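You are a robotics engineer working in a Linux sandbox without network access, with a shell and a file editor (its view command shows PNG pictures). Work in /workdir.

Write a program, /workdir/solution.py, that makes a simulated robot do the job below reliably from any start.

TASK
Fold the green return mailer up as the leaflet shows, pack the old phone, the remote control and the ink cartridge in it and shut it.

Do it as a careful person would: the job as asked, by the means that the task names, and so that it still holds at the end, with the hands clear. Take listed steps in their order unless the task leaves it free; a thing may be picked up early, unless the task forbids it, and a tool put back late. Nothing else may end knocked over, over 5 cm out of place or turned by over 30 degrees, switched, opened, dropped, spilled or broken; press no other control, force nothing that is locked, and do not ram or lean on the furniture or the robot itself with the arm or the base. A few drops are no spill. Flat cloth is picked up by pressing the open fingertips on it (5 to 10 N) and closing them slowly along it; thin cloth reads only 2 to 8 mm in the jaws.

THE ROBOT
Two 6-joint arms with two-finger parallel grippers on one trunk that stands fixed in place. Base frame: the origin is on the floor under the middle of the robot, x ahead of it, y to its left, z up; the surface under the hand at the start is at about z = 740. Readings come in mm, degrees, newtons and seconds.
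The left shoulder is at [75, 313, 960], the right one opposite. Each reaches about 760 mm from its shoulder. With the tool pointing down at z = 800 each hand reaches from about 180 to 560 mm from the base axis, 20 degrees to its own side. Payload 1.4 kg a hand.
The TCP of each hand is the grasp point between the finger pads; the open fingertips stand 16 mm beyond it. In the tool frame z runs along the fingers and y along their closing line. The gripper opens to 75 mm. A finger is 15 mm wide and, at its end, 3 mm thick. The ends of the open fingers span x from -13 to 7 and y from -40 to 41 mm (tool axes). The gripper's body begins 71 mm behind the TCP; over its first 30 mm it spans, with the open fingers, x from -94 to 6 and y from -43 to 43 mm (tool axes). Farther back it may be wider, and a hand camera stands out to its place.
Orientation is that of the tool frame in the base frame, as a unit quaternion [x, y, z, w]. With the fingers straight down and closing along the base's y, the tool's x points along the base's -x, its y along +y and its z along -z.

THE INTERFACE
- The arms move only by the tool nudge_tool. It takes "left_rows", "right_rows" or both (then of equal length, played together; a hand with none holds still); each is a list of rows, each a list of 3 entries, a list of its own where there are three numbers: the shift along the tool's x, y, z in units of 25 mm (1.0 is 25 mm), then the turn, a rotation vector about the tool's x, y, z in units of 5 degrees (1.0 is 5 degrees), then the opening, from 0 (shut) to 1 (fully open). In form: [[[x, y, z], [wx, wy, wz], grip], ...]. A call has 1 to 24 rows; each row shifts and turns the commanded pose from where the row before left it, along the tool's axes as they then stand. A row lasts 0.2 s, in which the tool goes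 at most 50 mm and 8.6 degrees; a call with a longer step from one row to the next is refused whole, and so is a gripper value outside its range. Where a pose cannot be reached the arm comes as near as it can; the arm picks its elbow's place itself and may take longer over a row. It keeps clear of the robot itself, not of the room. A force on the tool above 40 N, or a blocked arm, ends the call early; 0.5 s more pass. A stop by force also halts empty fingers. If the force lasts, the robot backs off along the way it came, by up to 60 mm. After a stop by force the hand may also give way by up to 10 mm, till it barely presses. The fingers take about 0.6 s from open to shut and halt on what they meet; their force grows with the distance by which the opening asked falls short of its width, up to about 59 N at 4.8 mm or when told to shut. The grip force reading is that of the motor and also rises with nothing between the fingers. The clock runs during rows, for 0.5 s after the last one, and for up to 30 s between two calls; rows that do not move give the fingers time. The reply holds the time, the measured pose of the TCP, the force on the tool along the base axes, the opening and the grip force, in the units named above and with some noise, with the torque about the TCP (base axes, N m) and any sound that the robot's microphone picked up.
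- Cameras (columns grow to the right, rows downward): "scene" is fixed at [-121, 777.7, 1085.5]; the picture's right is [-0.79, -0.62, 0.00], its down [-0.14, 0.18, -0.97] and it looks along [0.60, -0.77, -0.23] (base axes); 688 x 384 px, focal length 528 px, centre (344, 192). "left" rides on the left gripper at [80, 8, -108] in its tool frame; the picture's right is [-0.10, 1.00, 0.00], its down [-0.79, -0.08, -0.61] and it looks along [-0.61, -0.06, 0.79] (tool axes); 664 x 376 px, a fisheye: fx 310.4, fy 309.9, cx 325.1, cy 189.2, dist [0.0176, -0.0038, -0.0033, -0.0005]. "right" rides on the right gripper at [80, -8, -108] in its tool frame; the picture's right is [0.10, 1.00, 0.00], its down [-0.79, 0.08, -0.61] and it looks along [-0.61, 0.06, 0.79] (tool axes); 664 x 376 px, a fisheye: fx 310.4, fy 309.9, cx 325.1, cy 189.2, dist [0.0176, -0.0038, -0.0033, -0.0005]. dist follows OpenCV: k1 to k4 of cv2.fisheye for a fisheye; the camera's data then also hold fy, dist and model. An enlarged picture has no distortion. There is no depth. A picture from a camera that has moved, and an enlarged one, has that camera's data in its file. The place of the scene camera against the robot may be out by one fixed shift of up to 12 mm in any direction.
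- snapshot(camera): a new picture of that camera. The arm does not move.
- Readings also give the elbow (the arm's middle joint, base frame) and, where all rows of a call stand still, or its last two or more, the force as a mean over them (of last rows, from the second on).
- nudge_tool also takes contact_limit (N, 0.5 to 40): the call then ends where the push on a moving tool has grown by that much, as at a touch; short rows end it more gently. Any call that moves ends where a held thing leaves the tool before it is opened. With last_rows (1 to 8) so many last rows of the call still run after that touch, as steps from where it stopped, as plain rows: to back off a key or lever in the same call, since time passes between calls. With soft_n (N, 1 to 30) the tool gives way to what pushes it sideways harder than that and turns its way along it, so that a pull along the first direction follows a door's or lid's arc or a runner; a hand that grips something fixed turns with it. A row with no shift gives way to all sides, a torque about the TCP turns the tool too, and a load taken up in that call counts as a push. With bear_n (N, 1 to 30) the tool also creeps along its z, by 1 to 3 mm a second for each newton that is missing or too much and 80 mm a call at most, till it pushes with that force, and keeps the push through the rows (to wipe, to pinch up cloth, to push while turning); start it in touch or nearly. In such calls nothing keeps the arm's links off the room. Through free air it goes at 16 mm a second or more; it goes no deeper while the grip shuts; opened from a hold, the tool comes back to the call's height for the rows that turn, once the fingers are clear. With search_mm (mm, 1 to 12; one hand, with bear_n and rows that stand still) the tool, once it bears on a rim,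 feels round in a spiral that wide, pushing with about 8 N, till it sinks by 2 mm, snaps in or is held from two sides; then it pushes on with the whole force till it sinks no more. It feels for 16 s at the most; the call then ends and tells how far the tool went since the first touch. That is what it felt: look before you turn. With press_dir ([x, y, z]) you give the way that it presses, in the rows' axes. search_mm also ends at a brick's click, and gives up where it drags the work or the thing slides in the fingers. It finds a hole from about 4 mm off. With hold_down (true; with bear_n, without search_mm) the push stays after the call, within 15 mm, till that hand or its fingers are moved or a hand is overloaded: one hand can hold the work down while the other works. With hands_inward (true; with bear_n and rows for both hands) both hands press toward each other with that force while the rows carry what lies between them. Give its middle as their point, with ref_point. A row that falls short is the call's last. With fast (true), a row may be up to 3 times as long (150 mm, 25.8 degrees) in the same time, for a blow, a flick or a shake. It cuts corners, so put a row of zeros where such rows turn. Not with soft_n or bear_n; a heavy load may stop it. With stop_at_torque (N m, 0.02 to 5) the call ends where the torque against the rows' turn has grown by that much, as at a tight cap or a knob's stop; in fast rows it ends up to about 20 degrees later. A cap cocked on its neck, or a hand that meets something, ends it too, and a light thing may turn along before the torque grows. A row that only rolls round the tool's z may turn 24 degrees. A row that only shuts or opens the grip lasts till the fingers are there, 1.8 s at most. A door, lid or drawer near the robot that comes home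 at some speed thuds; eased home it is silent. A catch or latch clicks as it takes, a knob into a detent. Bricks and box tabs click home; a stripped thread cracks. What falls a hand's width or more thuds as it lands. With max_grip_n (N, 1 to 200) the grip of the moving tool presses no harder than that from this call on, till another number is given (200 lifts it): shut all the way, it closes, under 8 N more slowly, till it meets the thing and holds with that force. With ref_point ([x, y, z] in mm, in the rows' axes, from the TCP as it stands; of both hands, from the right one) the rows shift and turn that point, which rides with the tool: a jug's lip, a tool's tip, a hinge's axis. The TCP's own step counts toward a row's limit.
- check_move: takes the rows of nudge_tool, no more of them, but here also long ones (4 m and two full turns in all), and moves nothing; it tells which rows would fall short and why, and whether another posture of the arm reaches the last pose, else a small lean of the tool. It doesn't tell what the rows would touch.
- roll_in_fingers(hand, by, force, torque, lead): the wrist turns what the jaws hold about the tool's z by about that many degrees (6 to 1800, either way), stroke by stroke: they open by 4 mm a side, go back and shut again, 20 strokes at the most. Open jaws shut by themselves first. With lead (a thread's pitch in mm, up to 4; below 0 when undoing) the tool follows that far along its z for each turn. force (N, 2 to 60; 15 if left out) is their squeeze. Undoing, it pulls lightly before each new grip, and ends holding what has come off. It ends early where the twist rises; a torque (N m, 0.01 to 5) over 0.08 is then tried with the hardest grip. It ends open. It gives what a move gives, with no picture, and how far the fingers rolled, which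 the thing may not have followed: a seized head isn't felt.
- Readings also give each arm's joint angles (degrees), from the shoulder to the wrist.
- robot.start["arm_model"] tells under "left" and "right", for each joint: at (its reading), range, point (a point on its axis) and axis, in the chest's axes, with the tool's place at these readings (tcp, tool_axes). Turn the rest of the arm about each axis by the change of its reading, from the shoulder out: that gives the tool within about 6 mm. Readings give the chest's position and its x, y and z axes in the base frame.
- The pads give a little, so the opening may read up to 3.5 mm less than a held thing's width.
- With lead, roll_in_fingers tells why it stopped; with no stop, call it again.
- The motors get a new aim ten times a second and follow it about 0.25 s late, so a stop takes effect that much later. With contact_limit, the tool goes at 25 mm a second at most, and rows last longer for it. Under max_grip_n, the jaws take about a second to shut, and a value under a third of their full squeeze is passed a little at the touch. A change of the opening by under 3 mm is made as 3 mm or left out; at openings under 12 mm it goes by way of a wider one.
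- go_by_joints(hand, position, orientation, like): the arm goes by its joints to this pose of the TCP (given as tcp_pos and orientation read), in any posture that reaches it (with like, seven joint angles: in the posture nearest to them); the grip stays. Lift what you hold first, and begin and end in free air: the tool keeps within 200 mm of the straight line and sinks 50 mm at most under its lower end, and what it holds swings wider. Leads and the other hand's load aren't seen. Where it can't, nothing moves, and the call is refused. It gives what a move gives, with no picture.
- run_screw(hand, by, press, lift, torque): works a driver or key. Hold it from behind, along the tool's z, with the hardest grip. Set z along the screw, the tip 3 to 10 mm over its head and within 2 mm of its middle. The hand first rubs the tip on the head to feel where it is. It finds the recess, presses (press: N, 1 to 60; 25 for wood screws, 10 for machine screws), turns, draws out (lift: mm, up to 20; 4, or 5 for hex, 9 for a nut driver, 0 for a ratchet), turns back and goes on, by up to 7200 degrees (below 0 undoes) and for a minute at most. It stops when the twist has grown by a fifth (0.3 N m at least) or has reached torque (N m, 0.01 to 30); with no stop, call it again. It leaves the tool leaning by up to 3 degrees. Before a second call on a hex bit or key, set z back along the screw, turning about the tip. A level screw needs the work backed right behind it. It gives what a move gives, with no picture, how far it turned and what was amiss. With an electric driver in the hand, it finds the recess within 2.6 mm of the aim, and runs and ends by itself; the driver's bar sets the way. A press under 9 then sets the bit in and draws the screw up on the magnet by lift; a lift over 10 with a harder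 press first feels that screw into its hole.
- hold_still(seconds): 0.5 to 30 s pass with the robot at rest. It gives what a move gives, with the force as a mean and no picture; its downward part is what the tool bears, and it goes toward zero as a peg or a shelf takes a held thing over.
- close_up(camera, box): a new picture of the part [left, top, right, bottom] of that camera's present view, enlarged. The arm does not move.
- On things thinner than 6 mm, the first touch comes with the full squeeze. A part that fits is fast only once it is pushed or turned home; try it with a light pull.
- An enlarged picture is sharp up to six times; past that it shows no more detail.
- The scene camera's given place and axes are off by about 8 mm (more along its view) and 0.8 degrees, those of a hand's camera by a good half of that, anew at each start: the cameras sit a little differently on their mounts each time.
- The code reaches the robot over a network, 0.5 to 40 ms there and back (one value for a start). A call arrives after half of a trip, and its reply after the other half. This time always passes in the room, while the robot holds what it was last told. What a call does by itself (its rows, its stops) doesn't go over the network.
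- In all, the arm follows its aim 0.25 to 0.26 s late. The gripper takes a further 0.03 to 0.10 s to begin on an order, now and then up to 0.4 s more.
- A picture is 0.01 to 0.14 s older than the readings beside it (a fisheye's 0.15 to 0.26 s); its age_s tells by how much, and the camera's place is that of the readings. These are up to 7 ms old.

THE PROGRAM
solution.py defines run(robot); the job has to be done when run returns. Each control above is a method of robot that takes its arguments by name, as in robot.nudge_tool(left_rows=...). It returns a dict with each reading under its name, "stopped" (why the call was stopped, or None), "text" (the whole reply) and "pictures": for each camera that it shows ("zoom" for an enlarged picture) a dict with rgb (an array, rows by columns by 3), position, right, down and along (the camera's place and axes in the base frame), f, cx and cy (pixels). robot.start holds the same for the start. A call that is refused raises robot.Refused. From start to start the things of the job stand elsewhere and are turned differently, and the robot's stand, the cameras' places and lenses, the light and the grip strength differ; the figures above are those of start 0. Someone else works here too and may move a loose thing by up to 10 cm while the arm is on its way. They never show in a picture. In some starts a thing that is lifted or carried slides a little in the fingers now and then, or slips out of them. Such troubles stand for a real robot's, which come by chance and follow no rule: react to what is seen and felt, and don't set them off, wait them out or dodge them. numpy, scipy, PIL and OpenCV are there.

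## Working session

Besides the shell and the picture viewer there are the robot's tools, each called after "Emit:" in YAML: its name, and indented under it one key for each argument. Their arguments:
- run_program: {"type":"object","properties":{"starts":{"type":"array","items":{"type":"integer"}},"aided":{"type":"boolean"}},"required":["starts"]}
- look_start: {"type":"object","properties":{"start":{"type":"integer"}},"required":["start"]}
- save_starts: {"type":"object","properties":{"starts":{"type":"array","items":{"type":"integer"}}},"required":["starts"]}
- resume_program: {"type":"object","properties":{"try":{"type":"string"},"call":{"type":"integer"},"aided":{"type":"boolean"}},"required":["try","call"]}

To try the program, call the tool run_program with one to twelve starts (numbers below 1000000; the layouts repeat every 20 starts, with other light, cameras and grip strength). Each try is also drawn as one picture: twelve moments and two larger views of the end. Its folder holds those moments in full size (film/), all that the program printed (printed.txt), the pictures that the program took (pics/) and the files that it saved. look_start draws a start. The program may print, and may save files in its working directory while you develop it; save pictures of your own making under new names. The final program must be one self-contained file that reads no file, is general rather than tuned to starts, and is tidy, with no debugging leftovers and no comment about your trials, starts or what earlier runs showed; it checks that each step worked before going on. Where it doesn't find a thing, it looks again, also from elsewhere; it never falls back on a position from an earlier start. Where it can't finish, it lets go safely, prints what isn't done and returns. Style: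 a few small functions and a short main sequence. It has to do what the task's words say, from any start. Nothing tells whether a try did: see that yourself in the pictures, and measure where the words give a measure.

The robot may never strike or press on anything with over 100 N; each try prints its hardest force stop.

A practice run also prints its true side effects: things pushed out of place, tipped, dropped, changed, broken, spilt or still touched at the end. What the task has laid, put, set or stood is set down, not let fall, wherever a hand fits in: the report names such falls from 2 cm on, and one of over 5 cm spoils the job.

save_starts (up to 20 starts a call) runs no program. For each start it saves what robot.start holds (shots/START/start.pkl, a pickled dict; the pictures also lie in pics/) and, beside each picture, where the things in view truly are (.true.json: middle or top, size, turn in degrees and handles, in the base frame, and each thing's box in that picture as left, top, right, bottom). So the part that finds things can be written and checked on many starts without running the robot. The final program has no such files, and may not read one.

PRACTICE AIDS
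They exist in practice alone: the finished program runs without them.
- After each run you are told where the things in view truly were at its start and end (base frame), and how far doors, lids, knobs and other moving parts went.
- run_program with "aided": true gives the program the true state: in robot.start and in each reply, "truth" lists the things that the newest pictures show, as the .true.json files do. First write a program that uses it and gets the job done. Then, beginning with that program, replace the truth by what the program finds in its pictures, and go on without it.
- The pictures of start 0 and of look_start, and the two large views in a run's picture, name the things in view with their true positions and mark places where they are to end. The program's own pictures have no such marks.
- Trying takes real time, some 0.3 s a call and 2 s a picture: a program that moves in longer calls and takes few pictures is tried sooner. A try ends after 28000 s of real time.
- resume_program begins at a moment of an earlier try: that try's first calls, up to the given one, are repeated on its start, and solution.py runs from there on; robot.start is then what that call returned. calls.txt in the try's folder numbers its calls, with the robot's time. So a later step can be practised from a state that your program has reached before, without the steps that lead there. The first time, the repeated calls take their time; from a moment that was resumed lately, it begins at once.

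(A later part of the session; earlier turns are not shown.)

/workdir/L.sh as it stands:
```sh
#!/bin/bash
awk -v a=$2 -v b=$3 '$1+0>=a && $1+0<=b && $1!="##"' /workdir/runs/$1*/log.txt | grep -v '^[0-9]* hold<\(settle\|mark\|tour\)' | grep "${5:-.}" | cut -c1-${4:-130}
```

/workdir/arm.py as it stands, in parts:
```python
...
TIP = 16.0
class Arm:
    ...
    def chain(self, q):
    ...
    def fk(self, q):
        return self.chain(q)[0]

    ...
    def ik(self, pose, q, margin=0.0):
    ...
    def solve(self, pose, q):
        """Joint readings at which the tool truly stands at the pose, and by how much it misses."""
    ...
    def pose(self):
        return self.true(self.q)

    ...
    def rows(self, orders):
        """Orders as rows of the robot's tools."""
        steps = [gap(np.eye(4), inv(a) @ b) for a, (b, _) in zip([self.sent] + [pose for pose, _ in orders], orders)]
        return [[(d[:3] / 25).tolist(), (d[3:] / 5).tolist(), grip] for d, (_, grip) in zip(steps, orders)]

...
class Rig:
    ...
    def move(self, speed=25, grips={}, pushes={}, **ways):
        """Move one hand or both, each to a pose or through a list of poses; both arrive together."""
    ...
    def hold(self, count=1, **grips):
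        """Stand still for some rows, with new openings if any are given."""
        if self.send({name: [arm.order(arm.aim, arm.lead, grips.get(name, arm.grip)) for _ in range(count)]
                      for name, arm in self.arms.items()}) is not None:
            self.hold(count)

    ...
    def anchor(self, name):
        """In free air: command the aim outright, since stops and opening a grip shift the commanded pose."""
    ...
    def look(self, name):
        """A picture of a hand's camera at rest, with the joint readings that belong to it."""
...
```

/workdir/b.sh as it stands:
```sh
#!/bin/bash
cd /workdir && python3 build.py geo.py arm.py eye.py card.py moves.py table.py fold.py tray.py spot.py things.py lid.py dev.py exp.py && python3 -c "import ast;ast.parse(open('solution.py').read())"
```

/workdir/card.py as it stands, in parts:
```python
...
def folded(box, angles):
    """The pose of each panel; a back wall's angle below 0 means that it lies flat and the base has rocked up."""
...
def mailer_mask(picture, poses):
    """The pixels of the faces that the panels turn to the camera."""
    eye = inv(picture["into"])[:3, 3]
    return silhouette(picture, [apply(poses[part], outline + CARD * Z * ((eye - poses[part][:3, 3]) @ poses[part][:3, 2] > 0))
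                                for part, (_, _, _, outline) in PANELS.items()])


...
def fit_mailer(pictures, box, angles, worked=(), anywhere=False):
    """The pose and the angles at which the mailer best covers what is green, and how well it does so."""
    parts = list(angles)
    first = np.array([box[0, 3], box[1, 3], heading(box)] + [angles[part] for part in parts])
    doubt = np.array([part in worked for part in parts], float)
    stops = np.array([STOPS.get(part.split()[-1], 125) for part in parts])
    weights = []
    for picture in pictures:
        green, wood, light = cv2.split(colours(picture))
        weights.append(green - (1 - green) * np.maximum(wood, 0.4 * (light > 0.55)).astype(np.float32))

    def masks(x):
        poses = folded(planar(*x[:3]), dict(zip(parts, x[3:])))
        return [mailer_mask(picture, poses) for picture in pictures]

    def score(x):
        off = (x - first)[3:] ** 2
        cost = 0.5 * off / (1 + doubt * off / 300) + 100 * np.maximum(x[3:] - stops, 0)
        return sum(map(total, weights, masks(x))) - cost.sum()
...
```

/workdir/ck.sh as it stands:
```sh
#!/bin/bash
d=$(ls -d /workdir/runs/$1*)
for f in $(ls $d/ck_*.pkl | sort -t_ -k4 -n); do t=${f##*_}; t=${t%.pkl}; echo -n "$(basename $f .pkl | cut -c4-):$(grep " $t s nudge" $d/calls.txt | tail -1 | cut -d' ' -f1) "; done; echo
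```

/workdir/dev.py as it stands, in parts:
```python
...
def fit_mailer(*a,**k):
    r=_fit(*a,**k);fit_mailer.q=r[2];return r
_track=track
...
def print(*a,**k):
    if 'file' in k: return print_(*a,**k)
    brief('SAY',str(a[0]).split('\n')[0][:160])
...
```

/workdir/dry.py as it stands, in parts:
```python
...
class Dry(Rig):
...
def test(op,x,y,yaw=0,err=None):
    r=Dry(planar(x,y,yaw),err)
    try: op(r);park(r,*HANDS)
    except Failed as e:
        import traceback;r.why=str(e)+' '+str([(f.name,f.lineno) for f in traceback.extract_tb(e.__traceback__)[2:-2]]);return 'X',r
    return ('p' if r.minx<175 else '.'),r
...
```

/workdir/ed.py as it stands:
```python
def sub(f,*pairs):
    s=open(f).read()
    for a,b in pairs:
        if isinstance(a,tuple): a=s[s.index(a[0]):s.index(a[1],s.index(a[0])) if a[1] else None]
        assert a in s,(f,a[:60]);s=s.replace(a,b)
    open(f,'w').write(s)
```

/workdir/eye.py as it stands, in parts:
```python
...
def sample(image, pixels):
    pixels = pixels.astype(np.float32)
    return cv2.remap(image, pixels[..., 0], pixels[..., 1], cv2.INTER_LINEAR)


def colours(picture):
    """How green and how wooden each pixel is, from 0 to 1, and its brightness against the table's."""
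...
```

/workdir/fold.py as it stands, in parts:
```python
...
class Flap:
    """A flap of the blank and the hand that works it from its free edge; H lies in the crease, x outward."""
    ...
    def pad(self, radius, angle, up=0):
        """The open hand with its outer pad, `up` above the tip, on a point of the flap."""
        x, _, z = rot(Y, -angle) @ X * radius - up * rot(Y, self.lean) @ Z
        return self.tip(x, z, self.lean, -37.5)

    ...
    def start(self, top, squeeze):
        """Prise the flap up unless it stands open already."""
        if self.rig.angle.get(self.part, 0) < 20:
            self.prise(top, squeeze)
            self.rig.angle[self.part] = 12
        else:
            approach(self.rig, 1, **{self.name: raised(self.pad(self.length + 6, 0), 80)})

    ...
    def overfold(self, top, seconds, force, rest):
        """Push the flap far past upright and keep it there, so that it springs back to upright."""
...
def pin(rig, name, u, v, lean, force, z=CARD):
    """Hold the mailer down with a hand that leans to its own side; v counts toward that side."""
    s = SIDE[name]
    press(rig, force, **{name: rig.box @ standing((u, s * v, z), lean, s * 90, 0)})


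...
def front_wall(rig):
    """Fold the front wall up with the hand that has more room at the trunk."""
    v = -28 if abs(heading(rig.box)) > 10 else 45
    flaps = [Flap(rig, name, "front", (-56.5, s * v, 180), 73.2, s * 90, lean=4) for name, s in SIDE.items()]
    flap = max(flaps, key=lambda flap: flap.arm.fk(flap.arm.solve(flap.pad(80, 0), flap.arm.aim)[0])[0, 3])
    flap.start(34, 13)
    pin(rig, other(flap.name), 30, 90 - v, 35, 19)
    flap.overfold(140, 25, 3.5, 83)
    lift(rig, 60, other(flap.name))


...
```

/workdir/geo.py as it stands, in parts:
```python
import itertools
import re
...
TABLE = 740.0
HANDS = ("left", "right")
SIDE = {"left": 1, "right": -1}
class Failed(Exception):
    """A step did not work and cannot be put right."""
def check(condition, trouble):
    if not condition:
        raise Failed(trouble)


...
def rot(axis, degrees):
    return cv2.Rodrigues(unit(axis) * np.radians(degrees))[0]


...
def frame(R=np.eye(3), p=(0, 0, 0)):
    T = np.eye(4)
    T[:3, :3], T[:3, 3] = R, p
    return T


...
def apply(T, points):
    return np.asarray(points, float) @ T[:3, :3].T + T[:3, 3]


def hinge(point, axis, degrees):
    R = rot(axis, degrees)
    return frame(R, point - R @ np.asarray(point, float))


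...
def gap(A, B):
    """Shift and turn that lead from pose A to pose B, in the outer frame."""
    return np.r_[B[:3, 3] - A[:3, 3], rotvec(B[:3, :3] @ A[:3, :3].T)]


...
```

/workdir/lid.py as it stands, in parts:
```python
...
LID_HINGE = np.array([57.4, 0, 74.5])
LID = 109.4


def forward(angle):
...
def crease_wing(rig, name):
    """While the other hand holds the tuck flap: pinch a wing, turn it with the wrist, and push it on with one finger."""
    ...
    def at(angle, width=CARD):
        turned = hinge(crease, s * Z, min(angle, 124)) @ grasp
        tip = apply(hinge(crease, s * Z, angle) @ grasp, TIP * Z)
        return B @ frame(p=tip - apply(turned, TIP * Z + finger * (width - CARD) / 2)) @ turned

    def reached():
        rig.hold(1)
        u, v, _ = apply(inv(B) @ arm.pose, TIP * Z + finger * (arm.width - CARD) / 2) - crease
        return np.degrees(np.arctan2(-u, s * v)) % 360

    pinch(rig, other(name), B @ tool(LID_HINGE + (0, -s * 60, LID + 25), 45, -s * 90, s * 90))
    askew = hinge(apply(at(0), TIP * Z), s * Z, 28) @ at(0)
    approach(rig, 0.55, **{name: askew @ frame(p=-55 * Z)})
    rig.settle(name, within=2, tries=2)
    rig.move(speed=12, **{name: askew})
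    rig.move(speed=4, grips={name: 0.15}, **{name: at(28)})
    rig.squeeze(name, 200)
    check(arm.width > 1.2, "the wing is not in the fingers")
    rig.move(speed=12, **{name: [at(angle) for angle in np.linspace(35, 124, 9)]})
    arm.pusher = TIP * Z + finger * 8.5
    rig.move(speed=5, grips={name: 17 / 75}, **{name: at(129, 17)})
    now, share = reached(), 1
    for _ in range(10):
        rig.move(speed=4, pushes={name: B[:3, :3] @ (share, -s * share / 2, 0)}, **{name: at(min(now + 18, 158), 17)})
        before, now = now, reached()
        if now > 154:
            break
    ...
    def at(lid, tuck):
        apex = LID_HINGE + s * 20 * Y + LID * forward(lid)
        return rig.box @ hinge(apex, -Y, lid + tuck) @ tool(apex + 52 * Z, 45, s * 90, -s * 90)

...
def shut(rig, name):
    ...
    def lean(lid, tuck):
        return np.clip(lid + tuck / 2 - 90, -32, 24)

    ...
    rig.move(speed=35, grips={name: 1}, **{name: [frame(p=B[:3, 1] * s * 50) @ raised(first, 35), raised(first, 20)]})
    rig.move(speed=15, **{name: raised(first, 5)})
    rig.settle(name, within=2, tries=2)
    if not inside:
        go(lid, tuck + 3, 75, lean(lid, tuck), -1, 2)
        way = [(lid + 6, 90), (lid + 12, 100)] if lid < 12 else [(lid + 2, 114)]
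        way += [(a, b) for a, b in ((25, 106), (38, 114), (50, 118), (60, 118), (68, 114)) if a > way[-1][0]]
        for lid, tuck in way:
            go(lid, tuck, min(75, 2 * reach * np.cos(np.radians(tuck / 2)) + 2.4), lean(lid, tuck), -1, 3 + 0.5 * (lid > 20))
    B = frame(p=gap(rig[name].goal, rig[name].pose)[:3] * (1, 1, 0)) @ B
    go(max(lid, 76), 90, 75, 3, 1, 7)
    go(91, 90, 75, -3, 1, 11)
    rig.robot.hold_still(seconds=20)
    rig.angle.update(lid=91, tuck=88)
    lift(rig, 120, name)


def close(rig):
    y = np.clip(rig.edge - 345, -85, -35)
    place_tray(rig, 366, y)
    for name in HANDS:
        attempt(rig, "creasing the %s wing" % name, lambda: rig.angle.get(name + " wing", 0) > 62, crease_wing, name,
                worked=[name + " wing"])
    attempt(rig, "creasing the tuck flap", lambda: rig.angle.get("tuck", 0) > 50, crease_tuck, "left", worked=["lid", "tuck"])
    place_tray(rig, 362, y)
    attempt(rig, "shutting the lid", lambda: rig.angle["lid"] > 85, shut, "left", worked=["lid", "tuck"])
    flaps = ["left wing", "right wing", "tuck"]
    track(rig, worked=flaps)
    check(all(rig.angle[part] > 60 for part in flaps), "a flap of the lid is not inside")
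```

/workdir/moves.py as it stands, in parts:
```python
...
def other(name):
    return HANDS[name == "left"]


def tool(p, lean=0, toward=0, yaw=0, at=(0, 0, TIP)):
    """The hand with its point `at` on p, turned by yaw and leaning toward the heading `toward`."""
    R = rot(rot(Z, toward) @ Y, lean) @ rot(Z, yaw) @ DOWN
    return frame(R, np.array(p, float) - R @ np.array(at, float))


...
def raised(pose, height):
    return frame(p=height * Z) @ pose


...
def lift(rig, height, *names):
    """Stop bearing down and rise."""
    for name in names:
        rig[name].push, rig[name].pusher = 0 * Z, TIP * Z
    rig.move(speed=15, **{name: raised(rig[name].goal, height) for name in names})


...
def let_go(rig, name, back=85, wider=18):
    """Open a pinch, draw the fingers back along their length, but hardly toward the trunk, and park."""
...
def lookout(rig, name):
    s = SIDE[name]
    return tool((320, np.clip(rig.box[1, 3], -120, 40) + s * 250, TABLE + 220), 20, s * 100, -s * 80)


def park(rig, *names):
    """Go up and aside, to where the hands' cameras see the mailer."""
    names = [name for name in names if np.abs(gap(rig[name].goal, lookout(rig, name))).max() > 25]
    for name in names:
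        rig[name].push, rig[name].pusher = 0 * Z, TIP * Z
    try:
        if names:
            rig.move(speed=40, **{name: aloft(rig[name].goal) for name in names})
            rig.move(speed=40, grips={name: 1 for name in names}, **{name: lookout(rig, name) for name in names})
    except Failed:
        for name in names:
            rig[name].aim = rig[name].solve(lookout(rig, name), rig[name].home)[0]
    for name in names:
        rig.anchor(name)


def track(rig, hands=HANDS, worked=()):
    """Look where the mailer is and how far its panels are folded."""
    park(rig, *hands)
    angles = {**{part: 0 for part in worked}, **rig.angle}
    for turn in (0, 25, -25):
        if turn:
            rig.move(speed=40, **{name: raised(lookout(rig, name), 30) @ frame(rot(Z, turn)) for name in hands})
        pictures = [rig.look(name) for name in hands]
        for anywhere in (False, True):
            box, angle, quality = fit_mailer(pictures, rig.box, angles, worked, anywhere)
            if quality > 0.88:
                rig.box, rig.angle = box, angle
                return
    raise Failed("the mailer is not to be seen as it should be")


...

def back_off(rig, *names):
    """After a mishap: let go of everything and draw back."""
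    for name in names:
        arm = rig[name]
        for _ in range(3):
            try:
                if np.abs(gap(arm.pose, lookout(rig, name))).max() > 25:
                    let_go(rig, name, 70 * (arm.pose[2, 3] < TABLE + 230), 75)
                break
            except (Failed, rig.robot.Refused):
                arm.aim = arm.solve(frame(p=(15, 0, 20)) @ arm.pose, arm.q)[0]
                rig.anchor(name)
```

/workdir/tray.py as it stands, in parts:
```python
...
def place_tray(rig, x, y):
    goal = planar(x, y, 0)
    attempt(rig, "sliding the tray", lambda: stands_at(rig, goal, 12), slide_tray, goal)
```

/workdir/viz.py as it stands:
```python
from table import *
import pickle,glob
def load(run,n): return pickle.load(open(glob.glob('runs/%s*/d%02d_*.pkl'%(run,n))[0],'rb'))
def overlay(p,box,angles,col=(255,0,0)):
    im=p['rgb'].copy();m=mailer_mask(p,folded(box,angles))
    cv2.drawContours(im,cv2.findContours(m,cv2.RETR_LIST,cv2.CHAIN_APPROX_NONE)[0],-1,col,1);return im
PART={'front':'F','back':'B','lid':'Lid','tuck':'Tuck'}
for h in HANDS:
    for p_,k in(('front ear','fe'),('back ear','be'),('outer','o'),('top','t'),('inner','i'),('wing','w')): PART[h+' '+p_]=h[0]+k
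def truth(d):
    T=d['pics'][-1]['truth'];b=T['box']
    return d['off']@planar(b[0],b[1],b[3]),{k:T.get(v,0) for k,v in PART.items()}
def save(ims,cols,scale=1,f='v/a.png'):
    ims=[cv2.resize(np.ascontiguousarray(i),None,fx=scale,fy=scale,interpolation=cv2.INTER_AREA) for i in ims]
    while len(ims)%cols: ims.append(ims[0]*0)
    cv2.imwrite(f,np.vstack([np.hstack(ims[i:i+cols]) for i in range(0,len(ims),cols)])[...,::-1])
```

```bash
cd /workdir && ls runs/086_start113/d*_track.pkl | tail -3; cat > t12.py <<'E'
from viz import *
import sys,glob
f=sorted(glob.glob('runs/086_start113/d*_track.pkl'))[-1]
d=pickle.load(open(f,'rb'))
print(len(d['pics']),d['angle'])
b,a=truth(d);print(d['pics'][-1]['truth'])
ims=[overlay(p,d['box'],d['angle']) for p in d['pics'][:2]]
save(ims,2,1)
for i in range(0,len(d['pics']),2):
    print(fit_mailer(d['pics'][i:i+2],d['box'],d['angle'])[2])
E
python3 t12.py; sed -n '/^919 /,$p' runs/086_start113/log.txt | grep -v "hold<\|settle" | cut -c1-190 | tail -32
```

```text
runs/086_start113/d17_track.pkl
runs/086_start113/d19_track.pkl
runs/086_start113/d21_track.pkl
6 {'back': np.float64(90.5), 'left outer': np.float64(90.5), 'left inner': np.float64(93.0), 'right outer': np.float64(91.0), 'right inner': np.float64(93.0), 'right back ear': np.float64(90.5), 'left back ear': np.float64(88.5), 'front': np.float64(90.0), 'left front ear': np.float64(88.0), 'right front ear': np.float64(88.0), 'right top': np.float64(87.0), 'left top': np.float64(87.0)}
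{'box': (368.0, -2.0, 741.0, 4.0, 0), 'phon': (383.0, -12.0, 751.0, -85.0, 0), 'cont': (382.0, -4.0, 767.0, 95.0, 0), 'F': 89.1, 'rfe': 89.5, 'ro': 89.6, 'rt': 89.2, 'B': 89.5, 'lfe': 89.5, 'rbe': 89.5, 'lo': 89.6, 'ri': 90.2, 'lbe': 89.5, 'lt': 88.9, 'Lid': -0.4, 'li': 90.5, 'lw': 0.1, 'cart': (744.0, 264.0, 748.0, 239.0, 0), 'rw': -1.1, 'Tuck': 0.0}
0.870914280124432
0.8653606717621574
0.7520405451555036
936 park<search_table L[-30 253 218] o[0 -1 -2] w74.5 R[-73 -244 217] o[1 0 -3] w75.0 
940 approach<hover L[231 171 81] o[-7 4 -8] w74.5 
941 hover<tow L[236 171 83] o[-2 3 -6] w74.5 R[-75 -245 217] o[-1 0 -3] w75.0 
## things 1 cont 0.82 [619 178] e2,3,0
943 tow<fetch L[261 164 66] o[-1 3 -3] w55.4 
945 set_down<tow L[259 165 21] o[-3 4 -4] w34.6 
949 set_down<tow L[260 161 18] o[-1 1 -1] w0.0 
950 set_down<tow L[260 161 17] o[-2 0 -2] w0.0 
951 set_down<tow L[260 161 16] o[-2 1 -2] w0.0 
958 tow<fetch L[-39 251 16] o[-8 2 1] w0.0 cont=[306 239 748 203 0]
959 tow<fetch L[-40 251 16] o[-9 2 1] w0.0 R[-74 -245 218] o[0 0 -2] w75.0 
960 lift<tow L[-27 248 74] o[3 -1 -1] w0.0 
962 approach<hover L[-70 254 74] o[-9 3 1] w74.6 
963 hover<pick L[-63 251 72] o[-2 0 -1] w74.6 R[-74 -245 218] o[0 -1 -2] w75.0 
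## things 1 cont 0.75 [315 237] e4,1,-1
966 pick<fetch L[-43 247 33] o[-7 1 0] w74.6 
969 pick<fetch L[-40 246 3] o[-4 0 0] w74.6 
972 squeeze<pick L[-39 246 1] o[-3 0 -2] w37.2 
972 pick<fetch L[-31 245 22] o[4 -1 -1] w37.2 cont=[315 236 769 202 1]
976 lay_in<fetch L[-26 239 22] o[-5 3 -3] w37.2 cont=[320 235 767 97 14]
980 lay_in<fetch L[9 -10 96] o[1 -2 -4] w37.2 cont=[376 -8 840 95 15]
984 lay_in<fetch L[14 -5 34] o[-2 2 -2] w37.2 cont=[381 -5 779 95 15]
988 lay_in<fetch L[13 -7 27] o[-3 1 2] w37.2 cont=[381 -5 771 95 15]
990 lay_in<fetch L[15 -7 28] o[-1 1 2] w46.1 R[-73 -245 219] o[1 -1 -1] w75.0 cont=[382 -4 767 95 0]
992 lay_in<fetch L[6 -8 107] o[2 0 -3] w46.2 
994 lay_in<fetch L[-12 202 128] o[-2 2 -2] w46.2 
995 park<track L[-11 201 132] o[-1 1 -3] w46.2 
996 park<track L[-20 256 216] o[9 2 -4] w75.0 
999 track<track L[-31 255 249] o[0 1 -1] w75.0 R[-73 -244 248] o[1 1 -2] w75.0 
1003 track<track L[-31 255 248] o[0 1 -2] w75.0 R[-76 -247 250] o[-2 -2 0] w75.0 
## 1003 pack [372 -5 5] e0.7,0.4,1.3 q0.75 
## FAILED the mailer is not to be seen as it should be [('pack', 1486), ('track', 1714), ('track', 778)]
```

View /workdir/v/a.png

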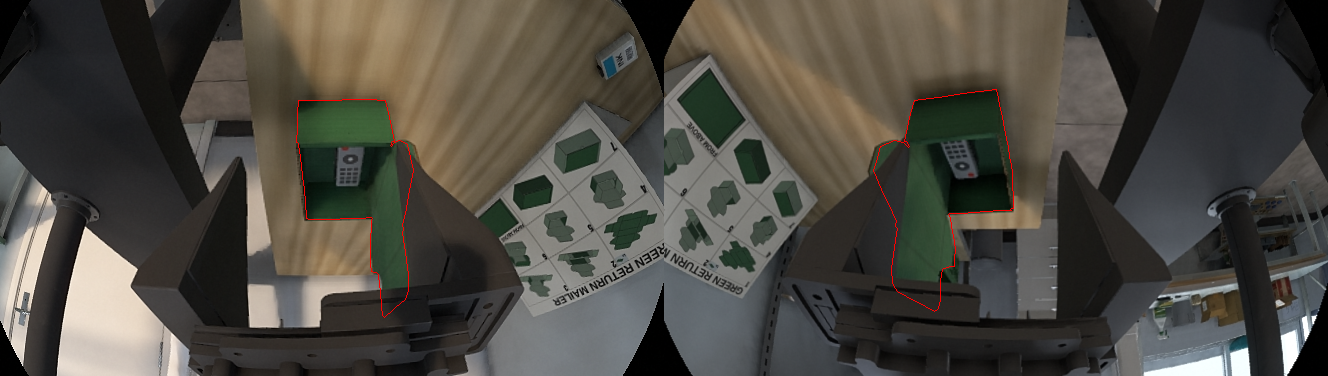

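```bash
cd /workdir && sed -n 1,60p eye.py && cat >> t12.py <<'E'
ims=[]
for p in d['pics'][:2]+d['pics'][4:6]:
    g,w,l=cv2.split(colours(p));W=g-(1-g)*np.maximum(w,0.4*(l>0.55))
    m=mailer_mask(p,folded(d['box'],d['angle']))
    print((np.maximum(W,0)*m).sum().round(),((1-g)*w*m).sum().round(),(np.maximum(-W,0)*m).sum().round(),m.sum())
    im=np.dstack([np.maximum(-W,0)*m*255,np.maximum(W,0)*m*200,m*80]).astype(np.uint8);ims.append(im[40:340,150:520])
save(ims,4,0.8)
E
python3 t12.py | tail -4
```

```text
from arm import *
# ------------------------------------------------------------------ cameras

def project(picture, points):
    """Pixels of points that are given in the camera's frame."""
    centre = (picture["cx"] - 0.5, picture["cy"] - 0.5)
    if picture.get("model") != "fisheye":
        return points[..., :2] / np.maximum(points[..., 2:], 1e-3) * picture["f"] + centre
    r = np.maximum(np.hypot(points[..., 0], points[..., 1]), 1e-9)
    t = np.minimum(np.arctan2(r, points[..., 2]), 1.6)
    scale = t * np.polyval([*picture["dist"][::-1], 1], t * t) / r
    return points[..., :2] * scale[..., None] * (picture["f"], picture["fy"]) + centre


def rays(picture, pixels):
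    """Unit rays of a hand camera's pixels, in the camera's frame."""
    m = (np.asarray(pixels, float) + 0.5 - (picture["cx"], picture["cy"])) / (picture["f"], picture["fy"])
    r = t = np.maximum(np.linalg.norm(m, axis=-1), 1e-9)
    for _ in range(6):
        t = r / np.polyval([*picture["dist"][::-1], 1], t * t)
    return np.concatenate([m * (np.sin(t) / r)[..., None], np.cos(t)[..., None]], -1)


def sample(image, pixels):
    pixels = pixels.astype(np.float32)
    return cv2.remap(image, pixels[..., 0], pixels[..., 1], cv2.INTER_LINEAR)


def colours(picture):
    """How green and how wooden each pixel is, from 0 to 1, and its brightness against the table's."""
    if "colours" not in picture:
        rgb = cv2.GaussianBlur(picture["rgb"].astype(np.float32), (0, 0), 0.7) + 2
        tint, light = np.log(rgb[..., ::2] / rgb[..., 1:2]), rgb.mean(2)
        gripper = rgb[325:365, 260:400].mean((0, 1))
        wood = np.log(gripper[::2] / gripper[1]) + (0.15, -0.25)
        for _ in range(3):
            table = np.linalg.norm(tint - wood, axis=2) < 0.14
            check(table.any(), "the camera sees no table")
            table &= light >= min(np.percentile(light, 60), np.percentile(light[table], 70))
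            wood = np.median(tint[table], 0)
        red, blue = np.moveaxis(tint - wood, 2, 0)
        picture["colours"] = np.dstack([np.clip((-0.27 - red) / 0.16, 0, 1) * (blue < 0.3),
                                        np.clip((0.19 - np.hypot(red, 0.8 * blue)) / 0.08, 0, 1),
                                        light / np.median(light[table])]).astype(np.float32)
    return picture["colours"]


# --------------------------------------------------------------- flat blank

CARD = 2.8
HALF_OUTLINE = [
    (-119, 0), (-120.5, 5.5), (-124.5, 9.5), (-129.7, 11), (-129.7, 95.3), (-127.4, 97), (-125.4, 122.8),
    (-111.4, 147), (-64, 147), (-60.1, 143), (-60.1, 97), (-57.5, 104), (-57.5, 172), (-53.2, 172.5),
    (-50.6, 249.3), (50.6, 249.3), (53.2, 172.5), (57.5, 172), (57.5, 104), (60.1, 97), (60.1, 143), (64, 147),
    (111.4, 147), (125.4, 122.8), (127.4, 97), (130.3, 94), (130.6, 88), (132.5, 88), (137.5, 105),
    (143.7, 116), (152.7, 127.4), (165.7, 139.8), (179, 150.7), (209.5, 150.7), (233.2, 87.6), (239.5, 87.4),
    (240.3, 82.4), (285.5, 82.4), (293, 80.8), (299.8, 76.4), (304.2, 69.8), (305.7, 62.4), (305.7, 0)]


def mirrored(half):
12262.0 595.0 973.0 15182
13714.0 1615.0 1938.0 18704
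12010.0 1725.0 2252.0 15579
9717.0 4331.0 4754.0 16360
```

View /workdir/v/a.png

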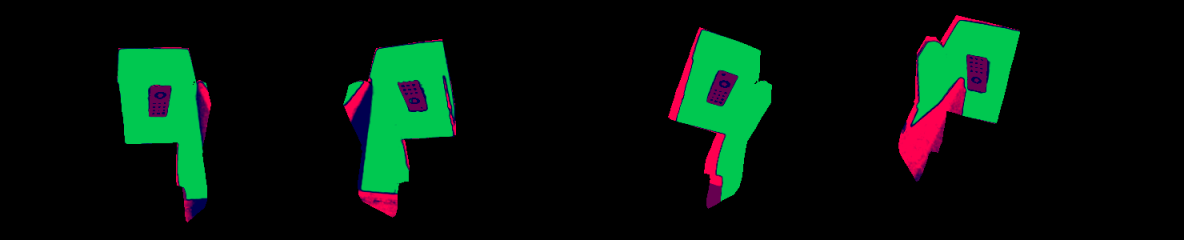

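```bash
cd /workdir && grep -n "def never_dark" -A12 eye.py; cat > t13.py <<'E'
from viz import *
import card,glob,sys,random
fs=sorted(glob.glob('runs/086*/d*_track.pkl')+glob.glob('runs/084*/d*_track.pkl'))
random.seed(1);fs=random.sample(fs,70)
out=[]
for f in fs:
    d=pickle.load(open(f,'rb'))
    if d['off'] is None or 'before' not in d: continue
    P=d['pics'][-2:] if len(d['pics'])>1 and d['pics'][-1]['hand']!=d['pics'][-2]['hand'] else d['pics'][-1:]
    b,a=truth(d);box,ang=d['before'];ang={**{p:0 for p in d['worked']},**ang};r=[]
    for use in (0,1):
        Q=[dict(p,clear=p['clear'] if use else np.ones_like(p['clear'])) for p in P]
        B,A,q=fit_mailer(Q,box,ang,d['worked'])
        r+=[q,np.linalg.norm(gap(b,B)[:2]),abs(gap(b,B)[5]),max([abs(A[k]-a[k]) for k in d['worked']]+[0])]
    out.append(r)
out=np.array(out);np.set_printoptions(precision=2,suppress=True)
print(len(out));print(np.percentile(out,[0,10,50,90,100],axis=0))
E
python3 - <<'E'
from ed import sub
sub('card.py',("""        weights.append(green - (1 - green) * np.maximum(wood, 0.4 * (light > 0.55)).astype(np.float32))
""","""        foreign = np.maximum(wood, 0.4 * (light > 0.55)) * (1 if picture["clear"] is None else picture["clear"])
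        weights.append(green - (1 - green) * foreign.astype(np.float32))
"""))
E
time python3 t13.py; python3 t12.py | sed -n 3,5p
```

```text
115:def never_dark(pictures):
116-    """Each pixel's greatest brightness, with green counted as bright: it is low on the hand's own fingers."""
117-    return np.max([colours(p) @ np.float32([0.45, 0, 1]) for p in pictures], 0)
118-
119-
120-def finger_tips(pictures, arm):
121-    """Pixels of the two open fingertips."""
122-    light = never_dark(pictures)
123-    tips = []
124-    for x, y in project(pictures[0], apply(inv(arm.given_mount), FINGER_TIPS)):
125-        left, top = int(x) - 45, int(y) - 45
126-        patch = cv2.resize(light[top:top + 115, left:left + 90], None, fx=4, fy=4, interpolation=cv2.INTER_CUBIC)
127-        dark = patch < (np.percentile(patch, 2) + np.percentile(patch, 60)) / 2
70
[[ 0.75  0.27  0.    0.    0.85  0.11  0.    0.  ]
 [ 0.92  0.57  0.    0.    0.92  0.65  0.    0.  ]
 [ 0.95  1.61  0.27  0.65  0.95  1.64  0.28  0.6 ]
 [ 0.98  3.24  0.92  4.51  0.98  3.06  0.91  4.41]
 [ 0.98 12.72  3.72 10.7   0.98 11.23  3.72 10.7 ]]
0.9328549511765214
0.9140492326926697
0.847055810986409
real	0m59.921s
user	0m58.397s
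sys	0m1.536s
```

```bash
cd /workdir && python3 - <<'E'
from ed import sub
sub('moves.py',("""    angles = {**{part: 0 for part in worked}, **rig.angle}
    for turn in (0, 25, -25):
        if turn:
            rig.move(speed=40, **{name: raised(lookout(rig, name), 30) @ frame(rot(Z, turn)) for name in hands})
        pictures = [rig.look(name) for name in hands]
        for anywhere in (False, True):
            box, angle, quality = fit_mailer(pictures, rig.box, angles, worked, anywhere)
            if quality > 0.88:
                rig.box, rig.angle = box, angle
                return
    raise Failed("the mailer is not to be seen as it should be")
""","""    angles, fits = {**{part: 0 for part in worked}, **rig.angle}, []
    for turn, anywhere in itertools.product((0, 25, -25), (False, True)):
        if not anywhere:
            if turn:
                rig.move(speed=40, **{name: raised(lookout(rig, name), 30) @ frame(rot(Z, turn)) for name in hands})
                rig.hold(2)
            pictures = [rig.look(name) for name in hands]
        fits.append(fit_mailer(pictures, rig.box, angles, worked, anywhere))
        if fits[-1][2] > 0.88:
            break
    box, angle, quality = max(fits, key=lambda fit: fit[2])
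    check(quality > 0.78, "the mailer is not to be seen as it should be")
    rig.box, rig.angle = box, angle
"""))
sub('lid.py',("tool(LID_HINGE + (0, -s * 60, LID + 25), 45, -s * 90, s * 90)","tool(LID_HINGE + (0, -s * HV, LID + 25), HL, -s * 90, s * 90)"),("LID = 109.4\n","LID = 109.4\nHV, HL = 60, 45\n"))
E
cat > t14.py <<'E'
from dry import *
import dry
def body(a,q):
    T,P,A=a.chain(q)
    seg=lambda p,q_,r,n:[(x,r,n) for x in np.linspace(p,q_,8)]
    return seg(P[1],P[2],40,'up')+seg(P[2],P[3],35,'fore')+seg(P[3],P[4],35,'w1')+seg(P[4],apply(T,(0,0,-100)),35,'w2')+seg(apply(T,(-80,0,-85)),apply(T,(0,0,-85)),40,'gus')+seg(apply(T,(20,0,-130)),apply(T,(90,0,-115)),25,'cam')
_s=Dry.send
def send(s,rows,**o):
    n=len(next(iter(rows.values())))
    for i in range(n):
        B={}
        for h in HANDS:
            a=s[h];q=a.ik(rows[h][i][0],a.aim)[0] if h in rows else a.aim;B[h]=body(a,q)
            if h=='left':
                pts=np.array([x+r*np.array(d) for x,r,_ in B[h] for d in ((0,1,0),(.7,.7,0),(1,0,0))]);m=pts[:,0]>395
                if m.any(): s.far=max(s.far,pts[m,1].max())
        L,R=[np.array([[*x,r] for x,r,_ in B[h]]) for h in HANDS]
        D=np.linalg.norm(L[:,None,:3]-R[None,:,:3],axis=2)-L[:,None,3]-R[None,:,3];k=np.unravel_index(D.argmin(),D.shape)
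        if D.min()<s.near[0]: s.near=(round(D.min()),B['left'][k[0]][2],B['right'][k[1]][2])
    _s(s,rows,**o)
Dry.send=send;Dry.far=0;Dry.near=(999,)
if __name__=='__main__':
  for hv,hl in ((60,45),(70,45),(70,58),(68,70)):
    lid.HV,lid.HL=hv,hl
    for n in HANDS:
        print(hv,hl,n,end=': ')
        for y in (-90,-60,-35):
            c,r=test(lambda r:crease_wing(r,n),372,y);print(y,c,r.near,round(r.far),end=' | ')
        print()
E
python3 t14.py
```

```text
60 45 left: -90 . (35, 'w1', 'gus') 220 | -60 . (32, 'w1', 'gus') 252 | -35 . (30, 'w1', 'gus') 279 | 
60 45 right: -90 . (21, 'gus', 'w1') 227 | -60 . (23, 'gus', 'w1') 257 | -35 . (25, 'gus', 'w1') 282 | 
70 45 left: -90 . (38, 'w1', 'gus') 220 | -60 . (36, 'w1', 'gus') 252 | -35 . (34, 'w1', 'gus') 279 | 
70 45 right: -90 . (24, 'gus', 'w1') 233 | -60 . (26, 'gus', 'w1') 263 | -35 . (28, 'gus', 'w1') 289 | 
70 58 left: -90 . (45, 'w1', 'gus') 220 | -60 . (43, 'w1', 'gus') 252 | -35 . (41, 'w1', 'gus') 279 | 
70 58 right: -90 . (31, 'gus', 'w1') 244 | -60 . (32, 'gus', 'w1') 275 | -35 . (34, 'gus', 'w1') 301 | 
68 70 left: -90 X (999,) 0 | -60 . (47, 'w1', 'gus') 252 | -35 . (46, 'w1', 'gus') 279 | 
68 70 right: -90 . (42, 'gus', 'w1') 257 | -60 . (40, 'gus', 'w1') 287 | -35 . (41, 'gus', 'w1') 313 | 
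```

```bash
cd /workdir && cat > t15.py <<'E'
from t14 import *
for hv,hl in ((70,62),(70,66)):
    lid.HV,lid.HL=hv,hl
    for n in HANDS:
        print(hv,hl,n,end=': ')
        for x,y in ((360,-100),(380,-100),(380,-90),(372,-25)):
            c,r=test(lambda r:crease_wing(r,n),x,y);print(y,c,r.near[0],round(r.far),end=' | ')
        print()
print('front wall, turned')
for x,y,yaw in ((334,-14,-24),(334,14,24),(334,0,-24),(334,20,-24),(345,0,0)):
    c,r=test(lambda r:(r.angle.update(front=0),front_wall(r)),x,y,yaw);print(x,y,yaw,c,r.near)
E
python3 t15.py; cat t9.py | head -30; grep -v "^##" runs/086_start112/log.txt | tail -5 | cut -c1-200
```

```text
70 62 left: -100 X 999 0 | -100 X 999 0 | -90 . 46 221 | -25 . 43 290 | 
70 62 right: -100 p 35 233 | -100 . 35 249 | -90 . 35 259 | -25 . 37 325 | 
70 66 left: -100 X 999 0 | -100 X 999 0 | -90 X 999 0 | -25 . 45 290 | 
70 66 right: -100 p 40 235 | -100 . 40 251 | -90 . 38 261 | -25 . 40 327 | 
front wall, turned
334 -14 -24 . (-18, 'gus', 'gus')
334 14 24 . (-18, 'gus', 'gus')
334 0 -24 . (-19, 'gus', 'gus')
334 20 -24 . (-20, 'gus', 'gus')
345 0 0 . (-18, 'gus', 'gus')
from dry import *
def fw(r): r.angle['front']=0;front_wall(r)
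for th in (-24,24):
    for y in (-48,-24,0,40):
        out=''
        for x in (320,340):
            for op in (fw,lambda r:drag(r,planar(332,-20,0))):
                c,r=test(op,x,y,th);out+=c
                if c=='X': print(r.why)
            out+=' '
        print(th,y,out)
184 mark<track L[-111 224 219] o[-1 0 1] w74.8 R[84 -237 221] o[0 0 0] w75.0 
184 approach<prise R[84 -237 221] o[0 0 0] w75.0 
185 mark<track L[-111 224 219] o[-1 0 1] w74.8 R[84 -237 221] o[0 0 0] w75.0 
185 approach<prise R[84 -237 221] o[0 0 0] w75.0 
186 mark<track L[-111 224 219] o[-1 0 1] w74.8 R[84 -237 221] o[0 0 0] w75.0 
```

```bash
cd /workdir && python3 - <<'E'
from ed import sub
sub('lid.py',("(0, -s * HV, LID + 25), HL,","(0, -s * 70, LID + 25), 62 - 4 * s,"),("HV, HL = 60, 45\n",""))
E
cat > t15.py <<'E'
from t14 import *
def fw(r,aside):
    v=-28
    flaps = [Flap(r, name, "front", (-56.5, s * v, 180), 73.2, s * 90, lean=4) for name, s in SIDE.items()]
    flap = max(flaps, key=lambda flap: flap.arm.fk(flap.arm.solve(flap.pad(80, 0), flap.arm.aim)[0])[0, 3])
    o=other(flap.name);r.angle['front']=0
    r.move(speed=40,**{o:frame(p=SIDE[o]*aside*Y)@r[o].goal});r.near=(999,)
    flap.start(34,13);print(flap.name,aside,r.near,end=' ');r.near=(999,)
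    pin(r, o, 30, 90 - v, 35, 19);print(r.near,end=' ');r.near=(999,)
    flap.overfold(140, 25, 3.5, 83);print(r.near)
for aside in (0,70):
    test(lambda r:fw(r,aside),334,-14,-24)
for y in (-100,-90): print(test(lambda r:crease_wing(r,'left'),375,y)[0])
E
python3 t15.py; ./ck.sh 086_start112;  ./ck.sh 086_start104; grep -n "front_wall\|prise\|overfold" runs/085*112*/log.txt 2>/dev/null | head -5; ls runs | tail -30 | tr '\n' ' '
```

```text
right 0 (32, 'gus', 'w1') (22, 'cam', 'gus') (-5, 'gus', 'gus')
right 70 (87, 'gus', 'w1') (22, 'cam', 'gus') (-5, 'gus', 'gus')
.
.
s1_32.8:42 t2_57.3:77 t3_79.7:116 t4_103.0:153 t5_125.7:192 s6_182.1:257 t7_183.2:262 t8_184.2:267 t9_185.3:271 t10_186.3:275 
s1_33.2:42 t2_62.4:81 t3_82.0:114 s4_145.2:183 t5_227.3:251 t6_292.5:324 t7_358.2:397 t8_409.0:436 t9_461.1:477 t10_526.1:553 t11_596.5:629 t14_710.4:745 t17_802.2:838 t19_883.0:924 t20_915.5:960 t21_975.3:1027 t22_1046.8:1108 t23_1066.6:1136 t24_1125.1:1189 
078_start42 079_start78 079_start82 079_start87 079_start92 079_start96 079_start99 080_start78 081_start78 082_start78 083_start78 084_start100 084_start101 084_start103 084_start106 084_start108 084_start109 084_start110 084_start112 084_start114 084_start117 085_start112 086_start104 086_start108 086_start112 086_start113 086_start114 086_start115 086_start116 086_start118 
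```

```bash
cd /workdir && ./L.sh 086_start114 1329 1380 170 | grep -v "hold<\|settle" | head -24; echo; ./L.sh 086_start115 1290 1480 170 "shut<" | head -16
```

```text
1329 park<let_go R[-39 -255 220] o[2 -4 0] w75.0 
1331 mark<track L[-49 247 219] o[-1 1 -1] w74.8 R[-50 -254 219] o[-2 -1 -1] w75.0 
1334 shut<close L[51 10 205] o[-4 3 -9] w74.8 Lid=-4
1334 shut<close L[53 7 193] o[-2 0 -6] w74.8 
1338 shut<close L[50 8 188] o[-4 1 -4] w74.8 Lid=1
1340 shut<close L[32 9 162] o[-3 2 -5] w75.0 Lid=9 Tuck=93
1341 shut<close L[19 9 153] o[-4 2 -2] w67.0 Lid=15 Tuck=100
1343 shut<close L[8 9 146] o[4 2 6] w62.4 Tuck=113
1345 shut<close L[9 7 143] o[16 1 18] w56.9 phon=[377 -73 751 90 0] cont=[369 -70 783 269 0] cart=[370 -67 767 88 0] Lid=18 Tuck=128
1346 shut<close L[4 2 139] o[18 -5 28] w54.3 box=[360 -67 741 1 0] phon=[377 -78 751 90 0] cont=[369 -75 783 270 0] cart=[370 -71 767 89 0] Tuck=134
1348 shut<close L[8 -4 137] o[24 -10 41] w54.8 box=[362 -72 741 1 0] phon=[379 -82 751 91 0] cont=[370 -79 783 -90 0] cart=[371 -76 767 89 0] Tuck=140
1349 shut<close L[13 -9 128] o[31 -14 44] w56.7 box=[363 -81 741 1 0] phon=[380 -92 751 90 0] cont=[371 -88 783 269 0] cart=[372 -85 767 88 0]
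1351 shut<close L[34 -3 118] o[38 6 25] w75.0 box=[369 -86 752 -1 11] phon=[386 -98 758 88 11] cont=[385 -93 791 268 11] cart=[383 -91 775 87 11] Tuck=100
1353 shut<close L[37 15 105] o[43 24 26] w75.0 f[1 11 21] box=[370 -87 756 -1 15] phon=[388 -98 761 88 15] cont=[388 -94 794 268 15] cart=[385 -91 778 87 15] Tuck=96
1376 lift<shut L[-2 -10 198] o[5 0 -2] w74.7 box=[345 -106 741 -4 0] phon=[360 -118 751 85 0] cont=[354 -113 783 264 0] cart=[355 -111 767 83 0] Lid=5 Tuck=76
1377 park<track L[-6 -7 197] o[2 3 -3] w74.7 
1379 park<track L[-47 249 221] o[1 -1 1] w74.7 rt=94 ri=86

1290 shut<close L[55 7 188] o[-1 0 -4] w75.0 Lid=-0
1292 shut<close L[34 10 162] o[-4 3 -7] w75.0 Lid=10 Tuck=92
1293 shut<close L[22 10 153] o[-4 3 -3] w67.3 Lid=16 Tuck=101
1295 shut<close L[-3 10 136] o[-7 3 -4] w62.3 Lid=31 Tuck=105
1297 shut<close L[-15 10 119] o[-8 3 -5] w55.9 box=[372 -32 741 0 0] phon=[387 -40 751 92 0] cont=[382 -38 783 92 0] cart=[382 -37 767 92 0] Lid=44 Tuck=116
1299 shut<close L[-20 10 104] o[-6 3 -6] w53.0 cont=[384 -38 783 92 0] Lid=56 Tuck=122
1300 shut<close L[-22 8 94] o[-3 1 -1] w53.0 box=[374 -34 741 1 0] phon=[389 -42 751 92 0] cont=[387 -39 783 91 0] cart=[384 -39 767 92 0] Lid=63
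1302 shut<close L[-21 3 85] o[-1 -2 3] w55.1 box=[378 -38 741 1 0] phon=[393 -46 751 92 0] cont=[393 -43 783 91 0] cart=[389 -43 767 93 0] Lid=72 Tuck=117
1304 shut<close L[-30 7 86] o[8 4 -6] w75.0 box=[369 -34 741 3 0] phon=[385 -42 751 94 0] cont=[383 -39 783 93 0] cart=[380 -39 767 94 0] Lid=76 Tuck=101
1306 shut<close L[-38 8 79] o[2 5 0] w74.9 f[-2 4 13] box=[364 -31 741 3 0] phon=[380 -39 751 95 0] cont=[377 -35 783 94 0] cart=[374 -36 767 95 0] Lid=91 Tuck=88
```

```bash
cd /workdir && grep -ah "^## [0-9]* close .*w=" runs/08[46]*/log.txt | grep -av "Lid" | grep -ao "[lr]w=[0-9/]*" | tr '\n' ' '; echo; for d in runs/084* runs/086*; do grep -a "^[0-9]* shut<" $d/log.txt | head -12 | tail -9 | grep -ao " o\[[-0-9 ]*\]" | tr -d '\n'; echo; done | grep -a .
python3 - <<'E'
from ed import sub
sub('lid.py',
("""    askew = hinge(apply(at(0), TIP * Z), s * Z, 28) @ at(0)
""","""    start = rig.angle.get(name + " wing", 0)
    first = max(start, 28)
    askew = hinge(apply(at(start), TIP * Z), s * Z, first - start) @ at(start)
"""),
("**{name: at(28)})","**{name: at(first)})"),
("np.linspace(35, 124, 9)","np.linspace(first + 7, 124, 9)"),
("""lean(lid, tuck), -1, 3 + 0.5 * (lid > 20))
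""","""lean(lid, tuck), -1, 3 + 0.5 * (lid > 20))
            check(gap(rig[name].goal, rig[name].pose)[2] < 16, "the lid does not go down")
"""),
("def close(rig):","def close(rig):"),
("""    y = np.clip(rig.edge - 345, -85, -35)
    place_tray(rig, 366, y)
""","""    def placed(step, x):
        def place_and_step(rig, name):
            if rig.angle.get("lid", 0) < 20:
                place_tray(rig, x, np.clip(rig.edge - 345, -85, -35))
            step(rig, name)
        return place_and_step

"""),
("> 62, crease_wing, name,","> 79, placed(crease_wing, 366), name,"),
("""    place_tray(rig, 362, y)
""",""),
('> 85, shut, "left"','> 85, placed(shut, 362), "left"'))
sub('fold.py',("""    flap.start(34, 13)
    pin(rig, other(flap.name), 30, 90 - v, 35, 19)
    flap.overfold(140, 25, 3.5, 83)
    lift(rig, 60, other(flap.name))
""","""    helper = other(flap.name)
    if v < 0:
        rig.move(speed=40, **{helper: frame(p=SIDE[helper] * 70 * Y) @ rig[helper].goal})
    flap.start(34, 13)
    pin(rig, helper, 30, 90 - v, 35, 19)
    flap.overfold(140, 25, 3.5, 83)
    lift(rig, 60, helper)
"""))
sub('moves.py',(("def back_off(rig, *names):","                rig.anchor(name)"),'''def back_off(rig, *names):
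    """After a mishap: let go of everything and draw back, hand by hand, since one may be in the other's way."""
    for name in names * 3:
        arm = rig[name]
        try:
            if np.abs(gap(arm.pose, lookout(rig, name))).max() > 25:
                let_go(rig, name, 70 * (arm.pose[2, 3] < TABLE + 230), 75)
        except (Failed, rig.robot.Refused):
            with contextlib.suppress(rig.robot.Refused):
                arm.aim = arm.solve(frame(p=(15, 0, 20)) @ arm.pose, arm.q)[0]
                rig.anchor(name)'''))
sub('geo.py',("import itertools","import contextlib\nimport itertools"))
E
tail -18 moves.py; cat ed.py; grep -n "def anchor" -A9 arm.py
```

```text
lw=88/93 rw=87/93 lw=84/93 lw=84/93 rw=88/93 lw=86/91 rw=90/93 lw=84/90 lw=82/90 rw=94/93 lw=83/90 rw=90/92 lw=78/90 lw=78/90 rw=88/92 lw=89/92 rw=84/93 lw=86/92 lw=85/92 rw=89/93 lw=1/ lw=1/ lw=2/ lw=0/ lw=92/94 rw=86/92 lw=86/93 rw=85/92 lw=88/93 rw=90/94 lw=88/93 lw=85/93 rw=94/94 lw=84/90 rw=72/91 lw=84/90 lw=85/90 rw=73/91 lw=88/91 lw=87/90 rw=86/92 lw=86/90 lw=86/89 rw=85/92 lw=88/90 rw=66/77 lw=84/90 lw=84/92 rw=88/94 lw=84/92 lw=84/92 rw=87/93 lw=88/92 lw=89/91 rw=90/93 lw=87/91 rw=90/92 
 o[-3 1 -4] o[-3 1 0] o[-9 1 -3] o[-9 1 -6] o[-8 1 -7] o[-8 1 -5] o[0 -8 7] o[4 5 -9] o[0 6 1]
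 o[-5 2 -6] o[-5 3 -4] o[-7 3 -3] o[-8 3 -3] o[-8 3 -4] o[-7 1 -3] o[-3 -3 3] o[1 7 -10] o[-3 8 -1]
 o[-3 2 -5] o[-4 2 -3] o[-7 3 -3] o[-7 4 -4] o[-7 4 -5] o[-3 2 -1] o[0 -3 3] o[6 4 -6] o[4 3 -1]
 o[-3 2 -5] o[-2 2 -1] o[-9 2 -3] o[-9 2 -5] o[-8 2 -6] o[-5 0 -4] o[1 -7 6] o[6 4 -8] o[2 5 1]
 o[-5 3 -7] o[-4 3 -3] o[-8 4 -4] o[-9 4 -5] o[-9 4 -6] o[-6 2 -2] o[-1 -3 3] o[1 7 -10] o[-2 7 -2]
 o[-4 4 -8] o[-4 3 -4] o[-7 3 -4] o[-8 3 -4] o[-8 3 -6] o[-5 0 -3] o[-2 -4 2] o[6 5 -8] o[3 5 0]
 o[-3 3 -5] o[-4 3 0] o[-11 3 -4] o[-10 4 -7] o[-10 4 -9] o[-7 3 -5] o[1 -6 7] o[5 4 -7] o[1 5 2]
 o[-4 3 -5] o[-4 3 -1] o[-9 3 -4] o[-9 2 -6] o[-9 3 -8] o[-7 2 -6] o[0 -4 3] o[3 6 -10] o[1 6 0]
 o[-3 2 -5] o[-4 2 -2] o[4 2 6] o[16 1 18] o[18 -5 28] o[24 -10 41] o[31 -14 44] o[38 6 25] o[43 24 26]
 o[-4 3 -7] o[-4 3 -3] o[-7 3 -4] o[-8 3 -5] o[-6 3 -6] o[-3 1 -1] o[-1 -2 3] o[8 4 -6] o[2 5 0]
 o[-5 2 -5] o[-4 2 -3] o[-7 3 -3] o[-6 2 -4] o[-6 3 -5] o[-3 0 -1] o[0 -3 2] o[7 3 -6] o[2 5 -1]
        except (Failed, rig.robot.Refused) as trouble:
            print("%s: %s" % (what, trouble))
            back_off(rig, *sorted(hands, key=lambda name: name not in what))
        track(rig, hands, worked)
    check(done(), what)


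def back_off(rig, *names):
    """After a mishap: let go of everything and draw back, hand by hand, since one may be in the other's way."""
    for name in names * 3:
        arm = rig[name]
        try:
            if np.abs(gap(arm.pose, lookout(rig, name))).max() > 25:
                let_go(rig, name, 70 * (arm.pose[2, 3] < TABLE + 230), 75)
        except (Failed, rig.robot.Refused):
            with contextlib.suppress(rig.robot.Refused):
                arm.aim = arm.solve(frame(p=(15, 0, 20)) @ arm.pose, arm.q)[0]
                rig.anchor(name)                rig.anchor(name)
def sub(f,*pairs):
    s=open(f).read()
    for a,b in pairs:
        if isinstance(a,tuple): a=s[s.index(a[0]):s.index(a[1],s.index(a[0])) if a[1] else None]
        assert a in s,(f,a[:60]);s=s.replace(a,b)
    open(f,'w').write(s)
268:    def anchor(self, name):
269-        """In free air: command the aim outright, since stops and opening a grip shift the commanded pose."""
270-        arm = self[name]
271-        arm.command = arm.sent = arm.fk(arm.aim)
272-        arm.lead, arm.push = np.zeros(6), np.zeros(3)
273-        arm.read(self.robot.go_by_joints(hand=name, position=arm.command[:3, 3].tolist(),
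274-                                         orientation=Rotation.from_matrix(arm.command[:3, :3]).as_quat().tolist(),
275-                                         like=np.insert(arm.aim, 2, 0).tolist()))
276-
277-    def look(self, name):
```

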